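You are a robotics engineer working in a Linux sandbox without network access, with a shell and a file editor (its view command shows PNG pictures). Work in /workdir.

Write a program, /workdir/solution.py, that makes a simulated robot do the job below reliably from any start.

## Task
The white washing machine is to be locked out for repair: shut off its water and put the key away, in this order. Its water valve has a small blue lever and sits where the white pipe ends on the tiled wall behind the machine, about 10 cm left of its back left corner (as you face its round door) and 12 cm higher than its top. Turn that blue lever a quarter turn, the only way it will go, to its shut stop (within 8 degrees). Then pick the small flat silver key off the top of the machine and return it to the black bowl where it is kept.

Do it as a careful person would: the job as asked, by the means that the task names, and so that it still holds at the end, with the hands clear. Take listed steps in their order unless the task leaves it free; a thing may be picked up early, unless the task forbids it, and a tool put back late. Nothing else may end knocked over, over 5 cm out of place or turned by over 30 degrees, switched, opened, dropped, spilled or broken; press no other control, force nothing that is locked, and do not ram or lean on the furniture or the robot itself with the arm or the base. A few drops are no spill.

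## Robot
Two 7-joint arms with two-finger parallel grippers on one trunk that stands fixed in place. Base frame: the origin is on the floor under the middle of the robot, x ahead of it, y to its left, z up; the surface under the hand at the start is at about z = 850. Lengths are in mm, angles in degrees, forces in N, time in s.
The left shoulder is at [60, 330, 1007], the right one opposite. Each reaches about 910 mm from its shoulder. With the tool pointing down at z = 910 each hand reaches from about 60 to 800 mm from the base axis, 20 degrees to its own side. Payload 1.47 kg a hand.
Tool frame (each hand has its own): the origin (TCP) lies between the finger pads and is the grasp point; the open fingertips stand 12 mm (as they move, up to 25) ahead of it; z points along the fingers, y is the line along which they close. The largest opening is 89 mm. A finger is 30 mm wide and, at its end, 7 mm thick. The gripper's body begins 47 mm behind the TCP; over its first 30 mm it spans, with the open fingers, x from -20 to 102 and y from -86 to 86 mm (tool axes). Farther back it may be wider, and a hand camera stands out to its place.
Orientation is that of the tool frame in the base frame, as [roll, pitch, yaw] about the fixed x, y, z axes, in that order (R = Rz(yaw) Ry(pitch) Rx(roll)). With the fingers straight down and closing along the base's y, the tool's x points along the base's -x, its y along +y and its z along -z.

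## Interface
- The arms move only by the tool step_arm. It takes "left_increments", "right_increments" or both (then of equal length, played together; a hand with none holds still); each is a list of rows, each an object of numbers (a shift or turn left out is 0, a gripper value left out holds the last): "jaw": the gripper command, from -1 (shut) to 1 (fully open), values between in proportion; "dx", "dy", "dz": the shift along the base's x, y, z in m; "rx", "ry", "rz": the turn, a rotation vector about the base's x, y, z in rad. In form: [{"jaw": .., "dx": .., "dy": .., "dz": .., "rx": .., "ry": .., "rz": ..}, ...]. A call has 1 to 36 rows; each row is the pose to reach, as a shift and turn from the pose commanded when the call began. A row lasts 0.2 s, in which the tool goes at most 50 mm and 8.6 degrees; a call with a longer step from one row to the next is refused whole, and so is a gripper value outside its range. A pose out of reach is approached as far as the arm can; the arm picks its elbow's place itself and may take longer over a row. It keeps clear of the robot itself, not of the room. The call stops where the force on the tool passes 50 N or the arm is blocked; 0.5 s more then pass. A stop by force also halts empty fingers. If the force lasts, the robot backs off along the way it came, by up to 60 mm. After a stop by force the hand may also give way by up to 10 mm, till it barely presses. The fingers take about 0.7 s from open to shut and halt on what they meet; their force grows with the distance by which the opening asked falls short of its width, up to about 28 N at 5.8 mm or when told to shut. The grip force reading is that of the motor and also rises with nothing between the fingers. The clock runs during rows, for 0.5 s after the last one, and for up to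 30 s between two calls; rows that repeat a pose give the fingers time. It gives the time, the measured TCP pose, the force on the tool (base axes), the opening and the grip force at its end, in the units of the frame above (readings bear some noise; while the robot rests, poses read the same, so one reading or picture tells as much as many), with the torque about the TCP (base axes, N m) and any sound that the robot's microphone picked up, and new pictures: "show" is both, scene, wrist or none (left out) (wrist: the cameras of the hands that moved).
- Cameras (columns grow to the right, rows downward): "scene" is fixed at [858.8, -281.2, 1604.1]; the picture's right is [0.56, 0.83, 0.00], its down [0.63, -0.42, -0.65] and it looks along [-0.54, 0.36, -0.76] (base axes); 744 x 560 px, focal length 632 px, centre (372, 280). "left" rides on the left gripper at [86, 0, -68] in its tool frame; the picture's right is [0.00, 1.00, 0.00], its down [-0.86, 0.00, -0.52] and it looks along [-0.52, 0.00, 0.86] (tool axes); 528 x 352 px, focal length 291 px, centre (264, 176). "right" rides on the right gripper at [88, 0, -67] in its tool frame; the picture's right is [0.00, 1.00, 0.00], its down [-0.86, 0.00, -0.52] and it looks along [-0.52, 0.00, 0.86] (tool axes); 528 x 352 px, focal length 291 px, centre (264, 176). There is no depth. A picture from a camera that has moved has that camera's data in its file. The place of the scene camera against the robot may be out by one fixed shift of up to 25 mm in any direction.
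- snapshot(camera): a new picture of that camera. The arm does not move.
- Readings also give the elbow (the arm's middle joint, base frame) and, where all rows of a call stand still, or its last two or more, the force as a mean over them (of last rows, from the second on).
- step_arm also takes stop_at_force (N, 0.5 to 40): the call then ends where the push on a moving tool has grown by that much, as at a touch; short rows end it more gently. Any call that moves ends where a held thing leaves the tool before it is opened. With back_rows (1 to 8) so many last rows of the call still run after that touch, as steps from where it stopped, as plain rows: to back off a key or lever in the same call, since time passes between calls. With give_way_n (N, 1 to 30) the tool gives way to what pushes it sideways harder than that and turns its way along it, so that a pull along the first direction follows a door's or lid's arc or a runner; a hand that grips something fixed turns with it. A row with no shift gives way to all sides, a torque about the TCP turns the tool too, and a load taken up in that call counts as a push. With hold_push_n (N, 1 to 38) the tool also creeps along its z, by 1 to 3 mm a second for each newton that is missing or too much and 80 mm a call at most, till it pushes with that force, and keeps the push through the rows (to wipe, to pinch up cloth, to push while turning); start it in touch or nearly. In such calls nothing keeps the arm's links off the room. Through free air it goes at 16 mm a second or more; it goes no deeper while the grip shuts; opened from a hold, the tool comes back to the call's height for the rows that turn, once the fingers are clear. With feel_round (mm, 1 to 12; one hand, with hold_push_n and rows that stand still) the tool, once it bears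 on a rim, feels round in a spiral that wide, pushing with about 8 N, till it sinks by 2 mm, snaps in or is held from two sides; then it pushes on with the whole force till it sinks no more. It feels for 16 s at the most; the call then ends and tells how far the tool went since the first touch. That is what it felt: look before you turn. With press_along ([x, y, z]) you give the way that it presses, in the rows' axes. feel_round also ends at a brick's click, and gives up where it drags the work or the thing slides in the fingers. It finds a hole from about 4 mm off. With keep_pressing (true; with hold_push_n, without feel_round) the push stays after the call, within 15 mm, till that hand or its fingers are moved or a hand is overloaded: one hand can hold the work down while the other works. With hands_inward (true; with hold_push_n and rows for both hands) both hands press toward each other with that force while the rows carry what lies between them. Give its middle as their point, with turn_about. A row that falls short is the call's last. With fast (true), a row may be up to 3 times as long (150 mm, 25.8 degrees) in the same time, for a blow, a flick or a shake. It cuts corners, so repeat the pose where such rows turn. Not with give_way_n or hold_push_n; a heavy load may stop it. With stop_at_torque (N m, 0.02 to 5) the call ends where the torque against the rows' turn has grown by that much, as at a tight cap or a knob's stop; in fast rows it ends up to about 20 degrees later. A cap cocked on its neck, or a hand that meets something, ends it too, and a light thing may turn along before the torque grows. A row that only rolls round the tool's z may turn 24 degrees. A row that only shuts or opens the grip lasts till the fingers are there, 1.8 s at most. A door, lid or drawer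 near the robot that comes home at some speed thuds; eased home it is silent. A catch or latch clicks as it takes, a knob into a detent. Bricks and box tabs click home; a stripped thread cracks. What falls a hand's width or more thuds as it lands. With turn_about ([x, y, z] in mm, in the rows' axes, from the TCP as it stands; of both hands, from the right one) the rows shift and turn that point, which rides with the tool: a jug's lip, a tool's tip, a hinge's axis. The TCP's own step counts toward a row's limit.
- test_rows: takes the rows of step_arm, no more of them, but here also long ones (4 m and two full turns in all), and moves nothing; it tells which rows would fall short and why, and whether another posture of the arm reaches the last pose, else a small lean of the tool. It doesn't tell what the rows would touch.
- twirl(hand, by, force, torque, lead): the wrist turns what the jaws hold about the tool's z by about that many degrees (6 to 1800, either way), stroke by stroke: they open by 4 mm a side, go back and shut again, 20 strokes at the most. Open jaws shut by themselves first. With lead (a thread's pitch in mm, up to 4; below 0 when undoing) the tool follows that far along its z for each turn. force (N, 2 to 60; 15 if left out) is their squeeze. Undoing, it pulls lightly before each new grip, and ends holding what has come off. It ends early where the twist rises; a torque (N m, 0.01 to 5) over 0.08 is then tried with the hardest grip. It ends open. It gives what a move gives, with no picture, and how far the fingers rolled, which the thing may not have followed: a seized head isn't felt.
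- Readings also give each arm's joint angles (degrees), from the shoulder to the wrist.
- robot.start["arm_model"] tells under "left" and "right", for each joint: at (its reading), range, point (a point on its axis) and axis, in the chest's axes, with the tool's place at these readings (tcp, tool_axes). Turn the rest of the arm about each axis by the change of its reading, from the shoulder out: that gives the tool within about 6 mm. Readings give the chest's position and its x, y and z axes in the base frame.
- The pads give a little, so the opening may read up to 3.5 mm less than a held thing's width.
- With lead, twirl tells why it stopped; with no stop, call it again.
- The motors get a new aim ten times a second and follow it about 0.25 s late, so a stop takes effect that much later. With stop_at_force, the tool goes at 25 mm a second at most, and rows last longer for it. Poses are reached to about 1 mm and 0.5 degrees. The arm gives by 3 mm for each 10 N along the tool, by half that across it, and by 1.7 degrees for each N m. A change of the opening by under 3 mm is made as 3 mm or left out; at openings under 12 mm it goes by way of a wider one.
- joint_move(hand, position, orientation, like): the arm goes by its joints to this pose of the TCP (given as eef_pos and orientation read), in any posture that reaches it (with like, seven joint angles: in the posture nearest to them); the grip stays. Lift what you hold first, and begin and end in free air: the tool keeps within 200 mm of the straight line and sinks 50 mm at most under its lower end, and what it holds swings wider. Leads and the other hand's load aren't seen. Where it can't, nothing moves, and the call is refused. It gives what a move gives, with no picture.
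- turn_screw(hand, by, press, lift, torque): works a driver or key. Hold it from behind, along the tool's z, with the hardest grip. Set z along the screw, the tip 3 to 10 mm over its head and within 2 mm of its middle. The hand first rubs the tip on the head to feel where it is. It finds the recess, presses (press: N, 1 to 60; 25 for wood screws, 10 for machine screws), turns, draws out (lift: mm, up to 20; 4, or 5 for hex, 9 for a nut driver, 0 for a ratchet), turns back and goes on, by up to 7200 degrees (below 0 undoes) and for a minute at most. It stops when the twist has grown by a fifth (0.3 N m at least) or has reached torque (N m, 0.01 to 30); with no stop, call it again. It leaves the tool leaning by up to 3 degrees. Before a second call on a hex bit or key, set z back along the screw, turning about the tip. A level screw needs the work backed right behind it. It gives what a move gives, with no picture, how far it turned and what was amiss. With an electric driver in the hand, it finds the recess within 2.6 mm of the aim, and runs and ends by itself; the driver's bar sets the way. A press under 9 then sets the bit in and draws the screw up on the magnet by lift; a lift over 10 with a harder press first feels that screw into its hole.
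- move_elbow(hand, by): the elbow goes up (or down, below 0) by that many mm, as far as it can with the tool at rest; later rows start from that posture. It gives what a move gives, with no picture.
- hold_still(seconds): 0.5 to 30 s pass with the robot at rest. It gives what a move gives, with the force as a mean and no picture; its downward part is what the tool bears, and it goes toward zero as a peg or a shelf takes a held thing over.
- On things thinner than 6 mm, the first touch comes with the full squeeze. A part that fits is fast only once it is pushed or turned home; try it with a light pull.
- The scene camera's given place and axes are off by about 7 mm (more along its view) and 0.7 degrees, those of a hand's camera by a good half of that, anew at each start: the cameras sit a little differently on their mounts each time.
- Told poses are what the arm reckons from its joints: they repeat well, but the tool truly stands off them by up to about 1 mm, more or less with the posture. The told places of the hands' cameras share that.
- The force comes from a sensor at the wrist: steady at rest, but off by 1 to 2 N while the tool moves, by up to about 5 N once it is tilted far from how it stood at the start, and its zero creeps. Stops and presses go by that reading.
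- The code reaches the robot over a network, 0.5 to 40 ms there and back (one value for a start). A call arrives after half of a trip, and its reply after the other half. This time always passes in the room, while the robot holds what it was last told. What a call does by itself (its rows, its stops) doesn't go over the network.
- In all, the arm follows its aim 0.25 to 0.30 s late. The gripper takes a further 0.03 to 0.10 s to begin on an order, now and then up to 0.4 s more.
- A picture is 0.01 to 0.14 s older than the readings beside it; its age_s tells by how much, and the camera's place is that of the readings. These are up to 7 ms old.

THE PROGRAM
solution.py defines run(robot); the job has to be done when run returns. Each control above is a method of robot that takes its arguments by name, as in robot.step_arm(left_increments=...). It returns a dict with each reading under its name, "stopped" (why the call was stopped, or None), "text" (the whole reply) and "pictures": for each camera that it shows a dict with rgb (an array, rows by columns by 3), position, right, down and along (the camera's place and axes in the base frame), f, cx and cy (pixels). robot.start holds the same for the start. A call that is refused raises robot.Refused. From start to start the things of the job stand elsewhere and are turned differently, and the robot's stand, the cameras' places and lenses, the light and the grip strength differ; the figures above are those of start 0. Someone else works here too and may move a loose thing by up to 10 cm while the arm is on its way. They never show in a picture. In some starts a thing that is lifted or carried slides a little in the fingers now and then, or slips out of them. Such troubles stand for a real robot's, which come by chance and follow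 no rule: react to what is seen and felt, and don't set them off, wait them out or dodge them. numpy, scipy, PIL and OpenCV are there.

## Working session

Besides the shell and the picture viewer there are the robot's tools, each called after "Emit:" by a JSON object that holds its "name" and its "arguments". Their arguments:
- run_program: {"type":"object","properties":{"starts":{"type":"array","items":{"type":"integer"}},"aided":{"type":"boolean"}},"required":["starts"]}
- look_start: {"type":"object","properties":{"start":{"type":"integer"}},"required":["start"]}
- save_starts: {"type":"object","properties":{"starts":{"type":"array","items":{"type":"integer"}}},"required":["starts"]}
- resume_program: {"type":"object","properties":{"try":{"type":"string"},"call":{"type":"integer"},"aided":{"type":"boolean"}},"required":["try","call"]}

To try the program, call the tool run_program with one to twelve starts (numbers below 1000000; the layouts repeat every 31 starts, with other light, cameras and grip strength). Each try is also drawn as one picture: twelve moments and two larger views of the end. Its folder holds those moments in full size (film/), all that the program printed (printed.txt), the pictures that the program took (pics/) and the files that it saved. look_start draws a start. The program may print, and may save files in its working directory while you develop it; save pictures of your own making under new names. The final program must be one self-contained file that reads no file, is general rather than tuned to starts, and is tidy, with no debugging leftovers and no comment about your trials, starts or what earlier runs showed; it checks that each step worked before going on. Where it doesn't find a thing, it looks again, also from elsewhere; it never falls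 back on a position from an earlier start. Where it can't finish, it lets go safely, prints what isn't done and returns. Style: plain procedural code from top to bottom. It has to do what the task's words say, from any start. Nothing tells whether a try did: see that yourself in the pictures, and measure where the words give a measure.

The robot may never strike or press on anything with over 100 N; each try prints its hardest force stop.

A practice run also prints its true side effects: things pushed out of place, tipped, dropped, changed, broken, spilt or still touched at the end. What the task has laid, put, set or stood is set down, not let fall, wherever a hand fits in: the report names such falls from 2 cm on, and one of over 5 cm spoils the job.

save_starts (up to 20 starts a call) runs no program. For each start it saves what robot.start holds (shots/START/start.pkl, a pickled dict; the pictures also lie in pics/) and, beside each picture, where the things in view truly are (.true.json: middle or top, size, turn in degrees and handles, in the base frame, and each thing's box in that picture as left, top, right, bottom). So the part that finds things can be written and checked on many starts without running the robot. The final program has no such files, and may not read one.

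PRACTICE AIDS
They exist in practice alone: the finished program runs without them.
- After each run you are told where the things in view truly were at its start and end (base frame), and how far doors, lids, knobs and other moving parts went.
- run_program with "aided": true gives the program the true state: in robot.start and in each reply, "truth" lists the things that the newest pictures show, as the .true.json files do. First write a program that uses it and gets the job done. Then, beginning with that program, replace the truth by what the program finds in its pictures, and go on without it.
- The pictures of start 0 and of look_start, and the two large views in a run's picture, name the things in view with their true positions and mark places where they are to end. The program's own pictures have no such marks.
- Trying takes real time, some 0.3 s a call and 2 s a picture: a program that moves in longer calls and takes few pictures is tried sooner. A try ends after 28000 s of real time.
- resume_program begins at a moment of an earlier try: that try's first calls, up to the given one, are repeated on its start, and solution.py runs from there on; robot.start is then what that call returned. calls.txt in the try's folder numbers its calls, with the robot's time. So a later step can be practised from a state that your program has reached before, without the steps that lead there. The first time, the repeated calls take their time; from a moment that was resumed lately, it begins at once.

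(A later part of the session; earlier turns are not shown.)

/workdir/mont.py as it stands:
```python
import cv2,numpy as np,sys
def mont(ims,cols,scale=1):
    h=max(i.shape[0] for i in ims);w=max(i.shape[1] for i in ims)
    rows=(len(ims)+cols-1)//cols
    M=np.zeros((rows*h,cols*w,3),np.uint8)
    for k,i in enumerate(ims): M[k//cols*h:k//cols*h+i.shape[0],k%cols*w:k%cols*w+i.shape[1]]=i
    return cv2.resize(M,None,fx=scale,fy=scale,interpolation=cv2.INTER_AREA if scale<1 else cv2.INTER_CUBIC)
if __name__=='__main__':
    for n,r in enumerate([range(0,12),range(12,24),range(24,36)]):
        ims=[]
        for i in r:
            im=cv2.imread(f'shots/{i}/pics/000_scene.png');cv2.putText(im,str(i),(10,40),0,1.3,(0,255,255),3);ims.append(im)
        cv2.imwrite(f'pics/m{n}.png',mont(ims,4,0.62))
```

```bash
cd /workdir && cat solution.py | sed -n 60,200p; ls runs; cat shots/0/pics/000_scene.true.json; cat shots/0/pics/000_scene.json
```

```text
    a=wrapyaw(K['yaw'])
    if a>185 or a<-110: a=wrapyaw(a+180)
    e=rng.uniform(-2.5,2.5,2);a+=e[0]
    R=frame(hd(a),-UP);b=hd(K['yaw'])
    h=c+b*along-UP-R[:,2]*25+R[:,1]*e[1]
    gyaw(robot,h+UP*5,a,jaw=jaw(22),hold=2)
    g(robot,h-UP*8,R,step=1,stop_at_force=2.5)
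    raw(robot,[{'dz':-press/1000}]*2);log=[];z0=pose('right')[0][2]
    for w in pre:
        r=raw(robot,[{'jaw':jaw(w)}]*2);f=r['right_finger_force'];log.append(f"({r['right_gripper_width']}/{f}"+('^)' if r['right_eef_pos'][2]>z0+1 else ')'))
    for k in range(8):
        r=raw(robot,[{'jaw':jaw(ask)}]*2);f=r['right_finger_force'];log.append(f"{r['right_gripper_width']}/{f}"+('^' if r['right_eef_pos'][2]>z0+1 else ''))
        if 1.4<f<6.5 or log[-1][-1]=='^': break
        raw(robot,[{'jaw':jaw(re)}]*2)
    p,_=pose('right')
    r=g(robot,p+UP*12,R,step=4);fs=[r['right_finger_force']]
    print(f'{pre} {ask} {re}',' '.join(log),'|',*fs)
    g(robot,p+UP*7);g(robot,p-UP*3,step=1,stop_at_force=2.5)
    raw(robot,[{'jaw':jaw(22)}]*2)
    g(robot,p+UP*20)
    return key(robot)
def run(robot):
    S['last']=robot.start
    go(robot,'left',[280,300,1150],quiet=True)
    K=thing(robot.start,'key')
    a=wrapyaw(K['yaw'])
    if a>185 or a<-110: a=wrapyaw(a+180)
    gyaw(robot,np.array(K['centre'])+UP*100,a)
    K=thing(robot.snapshot(camera='scene'),'key')
    for n,(pre,ask,re) in enumerate([([11],7.3,11.5)]*5+[([13,9,14],7.3,14)]*5+[([15,12,8.6,12.5],7.15,12.5)]*5):
        K=trial(robot,K,n,4,pre,ask,re)
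003_start0
004_start0
004_start5
004_start6
005_start0
005_start1
005_start19
005_start21
006_start0
006_start12
007_start0
007_start12
007_start15
008_start0
008_start15
009_start0
009_start12
010_start0
010_start12
010_start15
011_start0
011_start12
011_start15
012_start17
012_start3
{"time_s": 0.0, "things": [{"name": "washer water lever", "centre": [542.0, 229.0, 970.0], "handles": [[555.0, 216.0, 970.0]], "moves": "turns", "axis": [0.0, 0.0, 1.0], "pivot": [520.0, 251.0, 970.0], "now": 90.0, "shut_open": [0.0, 90.0], "box": [549, 254, 563, 302]}, {"name": "door key", "centre": [356.0, -141.0, 851.0], "size": [56.0, 21.0, 2.0], "yaw": -95.0, "tilt": 0, "foot_top_z": [850.0, 852.0], "box": [231, 352, 270, 374]}, {"name": "black bowl", "centre": [612.0, -25.0, 878.0], "size": [150.0, 146.0, 56.0], "yaw": -45.0, "tilt": 0, "foot_top_z": [850.0, 906.0], "box": [368, 388, 496, 508]}]}{"position": [858.8, -281.2, 1604.1], "right": [0.5559, 0.8312, 0.0], "down": [0.6319, -0.4226, -0.6497], "along": [-0.54, 0.3612, -0.7602], "f": 631.8, "cx": 372.0, "cy": 280.0, "age_s": 0.028}
```

View /workdir/start0/pics/000_scene.png

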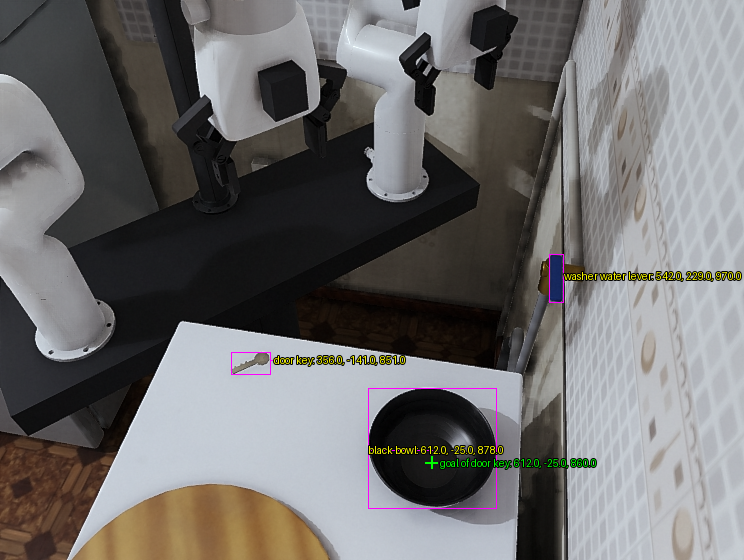

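```bash
cd /workdir && python3 mont.py && cat tab.py && python3 tab.py | head -45
```

```text
import json,pickle,numpy as np,sys
for i in range(40):
    s=pickle.load(open(f'shots/{i}/start.pkl','rb'))
    T={}
    for c in ('scene','left','right'):
        for t in json.load(open(f'shots/{i}/pics/000_{c}.true.json'))['things']:
            T.setdefault(t['name'],t); T[t['name']].setdefault('cams',[]).append(c[0])
    l=T.get('washer water lever');k=T.get('door key');b=T.get('black bowl')
    d=np.array(l['handles'][0])-l['pivot']
    print(i,'piv',l['pivot'],'ang %.0f len %.0f'%(np.degrees(np.arctan2(d[1],d[0])),np.linalg.norm(d)),l['axis'],l['now'],''.join(l['cams']),'| key',k['centre'],k['yaw'],k['size'],''.join(k['cams']),'| bowl',b['centre'],b['size'],''.join(b['cams']),[n for n in T if n not in('washer water lever','door key','black bowl')])
    print('      ',s['left_eef_pos'],s['left_orientation'],s['right_eef_pos'],s['pictures']['scene']['position'],s['pictures']['scene']['along'],s['pictures']['scene']['f'],s['pictures']['left']['f'],s['pictures']['right']['f'], s['chest position'])
0 piv [520.0, 251.0, 970.0] ang -45 len 49 [0.0, 0.0, 1.0] 90.0 slr | key [356.0, -141.0, 851.0] -95.0 [56.0, 21.0, 2.0] slr | bowl [612.0, -25.0, 878.0] [150.0, 146.0, 56.0] slr []
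       [329.9, 210.1, 1145.5] [180.0, 0.0, -180.0] [384.9, -72.6, 1200.4] [ 858.8 -281.2 1604.1] [-0.54    0.3612 -0.7602] 631.8 291.2 291.2 [-0.1, -0.1, 1007.1]
1 piv [520.0, 251.0, 970.0] ang -45 len 49 [0.0, 0.0, 1.0] 90.0 slr | key [281.0, -206.0, 851.0] -7.0 [56.0, 21.0, 2.0] slr | bowl [612.0, -25.0, 878.0] [150.0, 146.0, 56.0] slr ['washing machine soap drawer', 'round wooden board']
       [332.3, 208.4, 1148.7] [-179.9, 0.1, -179.8] [370.5, -127.6, 1146.1] [ 815.5 -374.8 1629. ] [-0.513   0.4115 -0.7533] 667.6 291.2 291.2 [-0.1, 0.0, 1007.1]
2 piv [520.0, 251.0, 970.0] ang -45 len 49 [0.0, 0.0, 1.0] 90.0 slr | key [395.0, -89.0, 851.0] -50.0 [56.0, 21.0, 2.0] slr | bowl [612.0, -25.0, 878.0] [150.0, 146.0, 56.0] slr ['round wooden board', 'pink rag', 'washing machine soap drawer']
       [304.4, 247.8, 1218.1] [-180.0, 0.0, -179.9] [528.0, -78.1, 1123.1] [ 751.5 -330.3 1637.1] [-0.3751  0.5237 -0.7649] 639.4 291.2 291.2 [0.0, -0.1, 1006.7]
3 piv [520.0, 251.0, 970.0] ang -45 len 49 [0.0, 0.0, 1.0] 90.0 slr | key [333.0, -185.0, 851.0] -81.0 [56.0, 21.0, 2.0] slr | bowl [563.0, 55.0, 878.0] [150.0, 146.0, 56.0] slr []
       [339.9, 193.4, 1161.5] [179.9, 0.0, -180.0] [388.6, -44.5, 1203.8] [ 751.2 -237.5 1683.1] [-0.4627  0.3076 -0.8314] 701.6 291.2 291.2 [-0.0, -0.0, 1007.1]
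4 piv [520.0, 251.0, 970.0] ang -45 len 49 [0.0, 0.0, 1.0] 90.0 slr | key [486.0, -71.0, 851.0] -50.0 [56.0, 21.0, 2.0] slr | bowl [612.0, -25.0, 878.0] [150.0, 146.0, 56.0] slr ['washing machine soap drawer']
       [332.5, 207.0, 1202.8] [180.0, 0.0, -179.9] [377.0, -106.5, 1146.7] [ 643.7 -400.3 1612. ] [-0.3049  0.5803 -0.7552] 716.3 291.2 291.2 [-0.1, -0.0, 1007.1]
5 piv [520.0, 322.0, 970.0] ang -45 len 49 [0.0, 0.0, 1.0] 90.0 slr | key [404.0, -58.0, 851.0] -15.0 [56.0, 21.0, 2.0] slr | bowl [612.0, 46.0, 878.0] [150.0, 146.0, 56.0] slr []
       [413.3, 345.1, 1131.2] [-180.0, 0.0, -179.9] [320.6, -6.4, 1198.7] [ 865.8 -233.1 1581.3] [-0.5525  0.3826 -0.7405] 651.6 291.2 291.2 [0.0, 0.1, 1007.1]
6 piv [484.0, 216.0, 970.0] ang -45 len 51 [0.0, 0.0, 1.0] 90.0 slr | key [346.0, -195.0, 851.0] 78.0 [56.0, 21.0, 2.0] slr | bowl [539.0, 27.0, 878.0] [150.0, 146.0, 56.0] slr []
       [317.2, 230.9, 1210.9] [179.9, 0.0, 180.0] [382.2, -82.1, 1184.8] [ 829.5 -304.4 1563.1] [-0.6011  0.376  -0.7052] 688.8 291.2 291.2 [-0.1, -0.0, 1007.0]
7 piv [520.0, 251.0, 970.0] ang -45 len 49 [0.0, 0.0, 1.0] 90.0 slr | key [348.0, -173.0, 851.0] -148.0 [56.0, 21.0, 2.0] slr | bowl [612.0, -25.0, 878.0] [150.0, 146.0, 56.0] slr ['washing machine soap drawer']
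       [347.0, 181.7, 1181.5] [-180.0, 0.1, -179.9] [381.4, -88.1, 1135.7] [ 722.  -500.8 1572.4] [-0.4418  0.5863 -0.6791] 749.4 291.2 291.2 [-0.2, -0.1, 1006.8]
8 piv [520.0, 251.0, 970.0] ang -45 len 49 [0.0, 0.0, 1.0] 90.0 slr | key [404.0, -175.0, 851.0] 106.0 [56.0, 21.0, 2.0] slr | bowl [612.0, -25.0, 878.0] [150.0, 146.0, 56.0] slr []
       [309.0, 240.3, 1220.3] [-180.0, -0.1, 180.0] [386.4, -63.5, 1173.4] [ 825.9 -213.3 1654.6] [-0.5059  0.2811 -0.8155] 586.2 291.2 291.2 [-0.1, 0.1, 1007.1]
9 piv [520.0, 251.0, 970.0] ang -45 len 49 [0.0, 0.0, 1.0] 90.0 slr | key [307.0, -235.0, 851.0] -119.0 [56.0, 21.0, 2.0] slr | bowl [612.0, -25.0, 878.0] [150.0, 146.0, 56.0] slr ['washing machine soap drawer']
       [314.9, 232.7, 1176.9] [-180.0, 0.0, -180.0] [377.2, -104.1, 1182.8] [ 723.4 -488.8 1619. ] [-0.4511  0.5322 -0.7164] 699.1 291.2 291.2 [0.0, 0.1, 1006.9]
10 piv [484.0, 216.0, 970.0] ang -44 len 50 [0.0, 0.0, 1.0] 90.0 slr | key [402.0, -75.0, 851.0] 105.0 [56.0, 21.0, 2.0] slr | bowl [532.0, 23.0, 878.0] [150.0, 146.0, 56.0] slr []
       [309.6, 239.8, 1157.3] [-180.0, 0.0, 180.0] [386.7, -61.2, 1124.8] [ 740.4 -300.6 1583.8] [-0.4895  0.441  -0.7523] 717.4 291.2 291.2 [0.0, 0.1, 1006.8]
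11 piv [520.0, 251.0, 970.0] ang -45 len 49 [0.0, 0.0, 1.0] 90.0 slr | key [527.0, 78.0, 851.0] -6.0 [56.0, 21.0, 2.0] slr | bowl [612.0, -25.0, 878.0] [150.0, 146.0, 56.0] slr []
       [323.2, 221.8, 1202.3] [-179.8, 0.0, -179.9] [319.6, -23.1, 1177.6] [ 715.3 -277.3 1620.5] [-0.3558  0.4705 -0.8075] 627.6 291.2 291.2 [-0.1, 0.0, 1007.0]
12 piv [520.0, 251.0, 970.0] ang -45 len 49 [0.0, 0.0, 1.0] 90.0 slr | key [375.0, -146.0, 851.0] -74.0 [56.0, 21.0, 2.0] slr | bowl [612.0, -25.0, 878.0] [150.0, 146.0, 56.0] slr ['washing machine soap drawer']
       [394.5, 242.7, 1143.4] [180.0, 0.0, 180.0] [380.4, -94.1, 1201.4] [ 880.7 -350.9 1541.5] [-0.5789  0.4406 -0.6862] 661.2 291.2 291.2 [-0.0, 0.0, 1006.9]
13 piv [520.0, 251.0, 970.0] ang -45 len 49 [0.0, 0.0, 1.0] 90.0 slr | key [464.0, -86.0, 851.0] 135.0 [56.0, 21.0, 2.0] slr | bowl [612.0, -25.0, 878.0] [150.0, 146.0, 56.0] slr ['round wooden board']
       [313.7, 234.0, 1191.8] [179.9, 0.0, 180.0] [460.4, -52.7, 1121.6] [ 944.8 -306.4 1466.7] [-0.6494  0.4415 -0.6192] 645.4 291.2 291.2 [-0.1, 0.1, 1007.0]
14 piv [520.0, 251.0, 970.0] ang -45 len 49 [0.0, 0.0, 1.0] 90.0 slr | key [413.0, -131.0, 851.0] -20.0 [56.0, 21.0, 2.0] slr | bowl [518.0, 8.0, 878.0] [150.0, 146.0, 56.0] slr []
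       [336.6, 199.3, 1172.2] [180.0, 0.1, 179.9] [385.6, -68.1, 1140.6] [ 897.9 -352.7 1401. ] [-0.6755  0.5115 -0.5311] 767.9 291.2 291.2 [0.1, -0.1, 1007.1]
15 piv [520.0, 251.0, 970.0] ang -45 len 49 [0.0, 0.0, 1.0] 90.0 slr | key [454.0, -138.0, 851.0] 116.0 [56.0, 21.0, 2.0] slr | bowl [612.0, -25.0, 878.0] [150.0, 146.0, 56.0] slr ['washing machine soap drawer']
       [336.9, 200.1, 1196.1] [180.0, 0.0, 179.9] [373.3, -118.4, 1190.7] [ 634.7 -560.8 1501.5] [-0.2969  0.7311 -0.6143] 720.0 291.2 291.2 [0.0, -0.0, 1007.0]
16 piv [484.0, 216.0, 970.0] ang -44 len 50 [0.0, 0.0, 1.0] 90.0 slr | key [443.0, -118.0, 851.0] -157.0 [56.0, 21.0, 2.0] slr | bowl [501.0, -12.0, 878.0] [150.0, 146.0, 56.0] slr ['washing machine soap drawer', 'round wooden board']
       [314.7, 232.7, 1222.2] [-179.9, 0.1, -180.0] [374.7, -112.3, 1141.7] [ 684.3 -729.7 1710.4] [-0.3142  0.7095 -0.6308] 769.3 291.2 291.2 [0.1, 0.2, 1007.0]
17 piv [520.0, 251.0, 970.0] ang -45 len 49 [0.0, 0.0, 1.0] 90.0 slr | key [442.0, -70.0, 851.0] -86.0 [56.0, 21.0, 2.0] slr | bowl [612.0, -25.0, 878.0] [150.0, 146.0, 56.0] slr ['washing machine soap drawer']
       [358.2, 293.2, 1136.4] [180.0, 0.0, -180.0] [458.3, -68.3, 1171.7] [ 791.2 -437.4 1509.8] [-0.4807  0.5875 -0.651 ] 716.1 291.2 291.2 [0.1, 0.0, 1007.0]
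18 piv [484.0, 216.0, 970.0] ang -44 len 50 [0.0, 0.0, 1.0] 90.0 slr | key [320.0, -285.0, 851.0] 67.0 [56.0, 21.0, 2.0] slr | bowl [449.0, -68.0, 878.0] [150.0, 146.0, 56.0] slr ['washing machine soap drawer', 'round wooden board']
       [347.9, 179.8, 1201.0] [-180.0, 0.1, -179.9] [357.4, -160.0, 1153.1] [ 693.7 -453.1 1577.6] [-0.4853  0.5099 -0.7102] 663.0 291.2 291.2 [-0.0, -0.2, 1007.0]
19 piv [520.0, 251.0, 970.0] ang -45 len 49 [0.0, 0.0, 1.0] 90.0 slr | key [535.0, 75.0, 851.0] -128.0 [56.0, 21.0, 2.0] slr | bowl [612.0, -25.0, 878.0] [150.0, 146.0, 56.0] slr ['washing machine soap drawer']
       [327.9, 214.7, 1184.3] [-180.0, 0.1, -179.9] [319.4, -24.5, 1146.3] [ 818.2 -212.2 1601.7] [-0.4699  0.3712 -0.8008] 608.7 291.2 291.2 [-0.1, -0.1, 1007.0]
20 piv [520.0, 251.0, 970.0] ang -45 len 49 [0.0, 0.0, 1.0] 90.0 slr | key [330.0, -264.0, 851.0] -123.0 [56.0, 21.0, 2.0] slr | bowl [420.0, -89.0, 878.0] [150.0, 146.0, 56.0] slr ['washing machine soap drawer']
       [328.8, 212.8, 1138.4] [-180.0, 0.0, -179.9] [364.1, -143.9, 1183.4] [ 716.  -531.9 1497.4] [-0.4862  0.6181 -0.6177] 660.3 291.2 291.2 [-0.1, -0.0, 1007.1]
21 piv [520.0, 251.0, 970.0] ang -45 len 49 [0.0, 0.0, 1.0] 90.0 slr | key [304.0, -250.0, 851.0] 150.0 [56.0, 21.0, 2.0] slr | bowl [612.0, -25.0, 878.0] [150.0, 146.0, 56.0] slr ['washing machine soap drawer']
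       [347.8, 180.3, 1192.7] [-180.0, 0.0, -179.9] [380.9, -91.5, 1138.7] [ 741.5 -631.3 1470.4] [-0.4863  0.6861 -0.5411] 691.4 291.2 291.2 [0.0, -0.0, 1007.0]
22 piv [484.0, 216.0, 970.0] ang -44 len 50 [0.0, 0.0, 1.0] 90.0 slr | key [287.0, -168.0, 851.0] 1.0 [56.0, 21.0, 2.0] slr | bowl [429.0, -78.0, 878.0] [150.0, 146.0, 56.0] slr []
```

View /workdir/pics/m0.png

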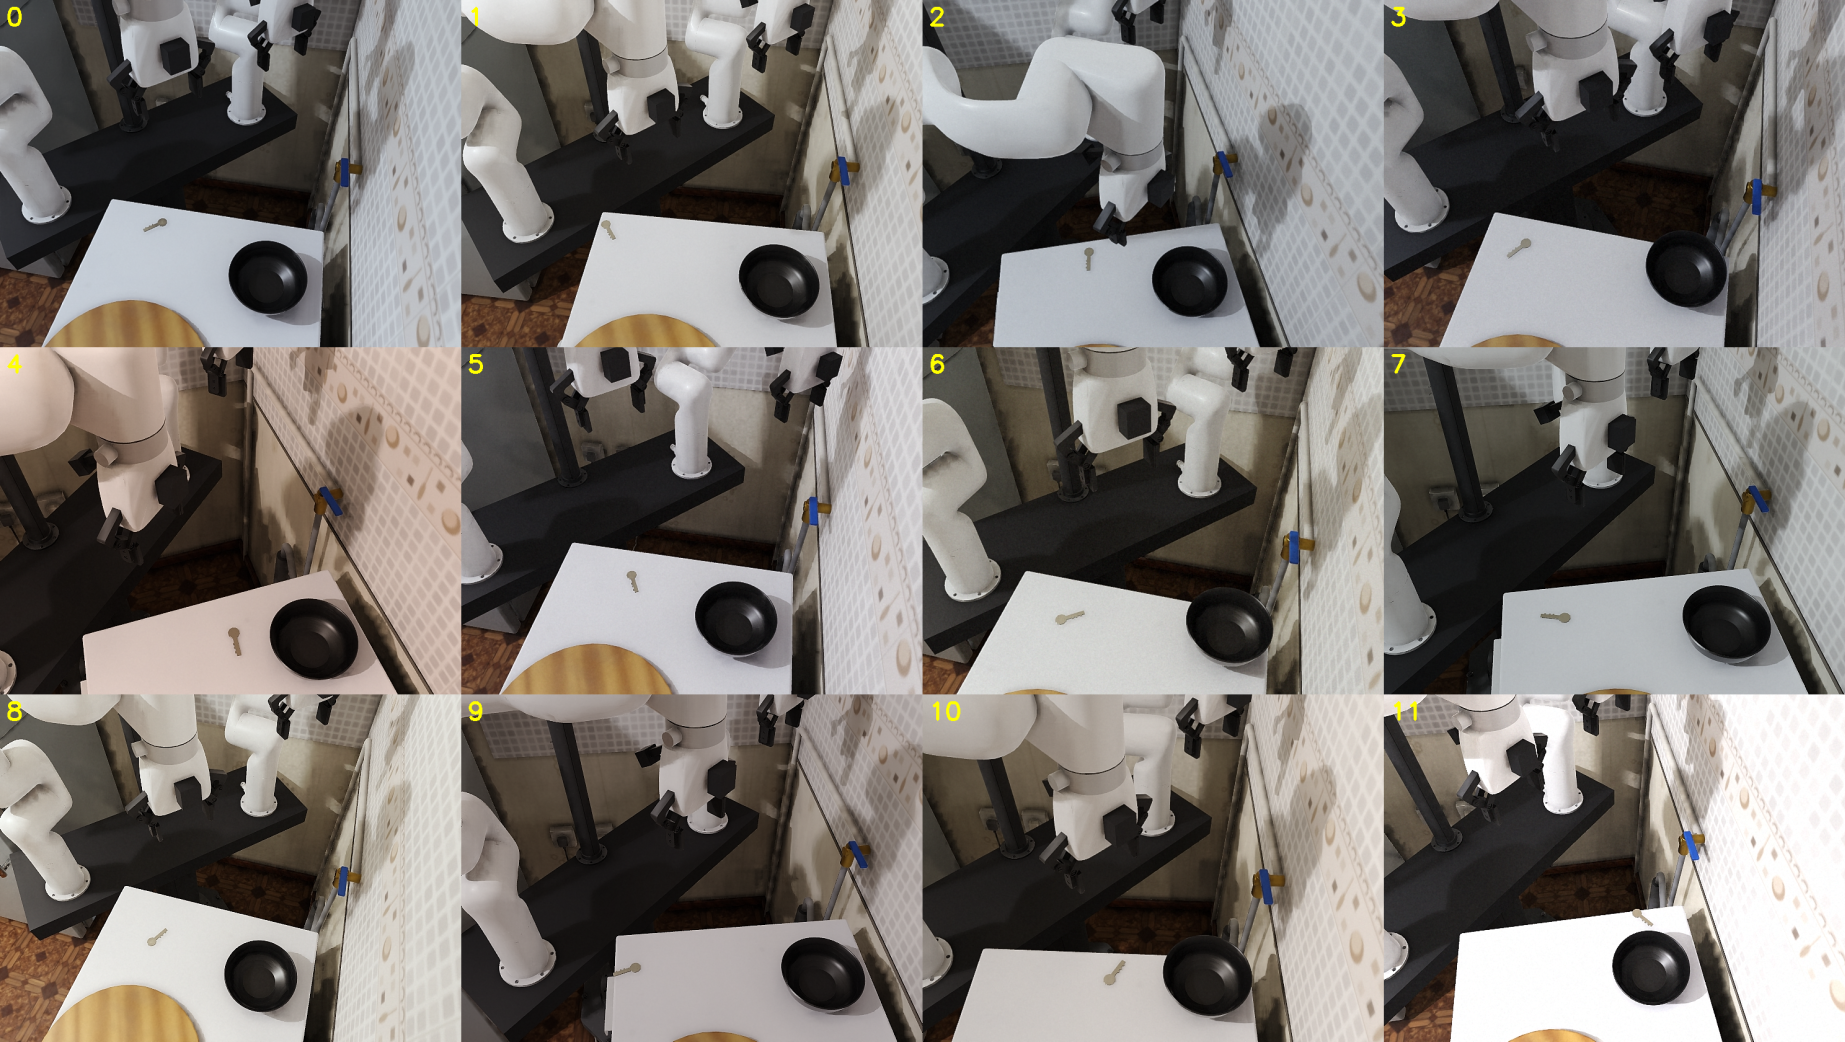

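View /workdir/pics/m1.png

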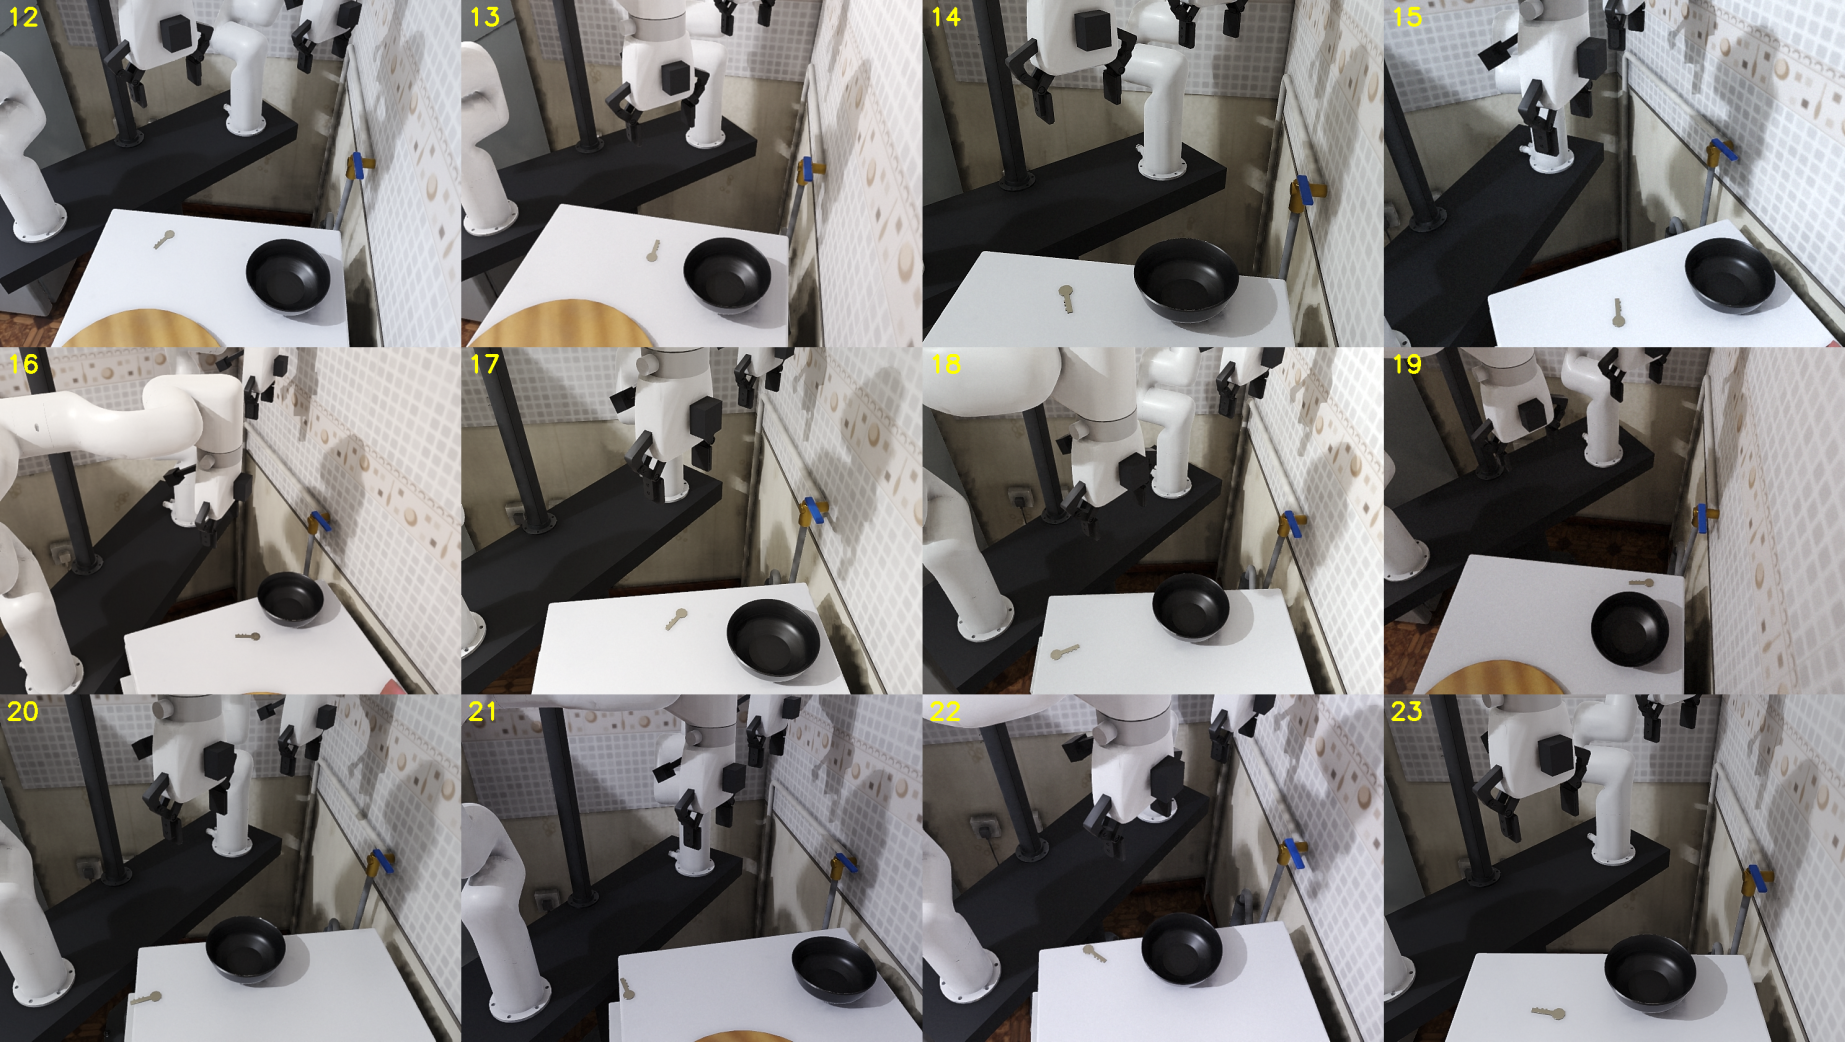

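```bash
cd /workdir && python3 - <<'E'
import pickle,cv2,numpy as np
from mont import mont
ims=[]
for s in (0,1,19,21):
    for i in range(9):
        try: p,r,t=pickle.load(open(f'runs/005_start{s}/a{i}.pkl','rb'))
        except Exception as e: continue
        im=p['rgb'][...,::-1].copy();cv2.putText(im,f"{s}/{i} z{r['right_eef_pos'][2]:.0f} w{r['right_gripper_width']:.0f}",(5,20),0,.7,(0,0,255),2);ims.append(im)
cv2.imwrite('pics/v.png',mont(ims,6,0.6));print(len(ims))
E
ls runs/012_start3 runs/012_start3/pics | head -20
```

```text
36
runs/012_start3:
calls.txt
film
film.png
pics
printed.txt
solution.py

runs/012_start3/pics:
000_left.json
000_left.png
000_right.json
000_right.png
000_scene.json
000_scene.png
005_scene.json
005_scene.png
021_right.json
021_right.png
034_right.json
```

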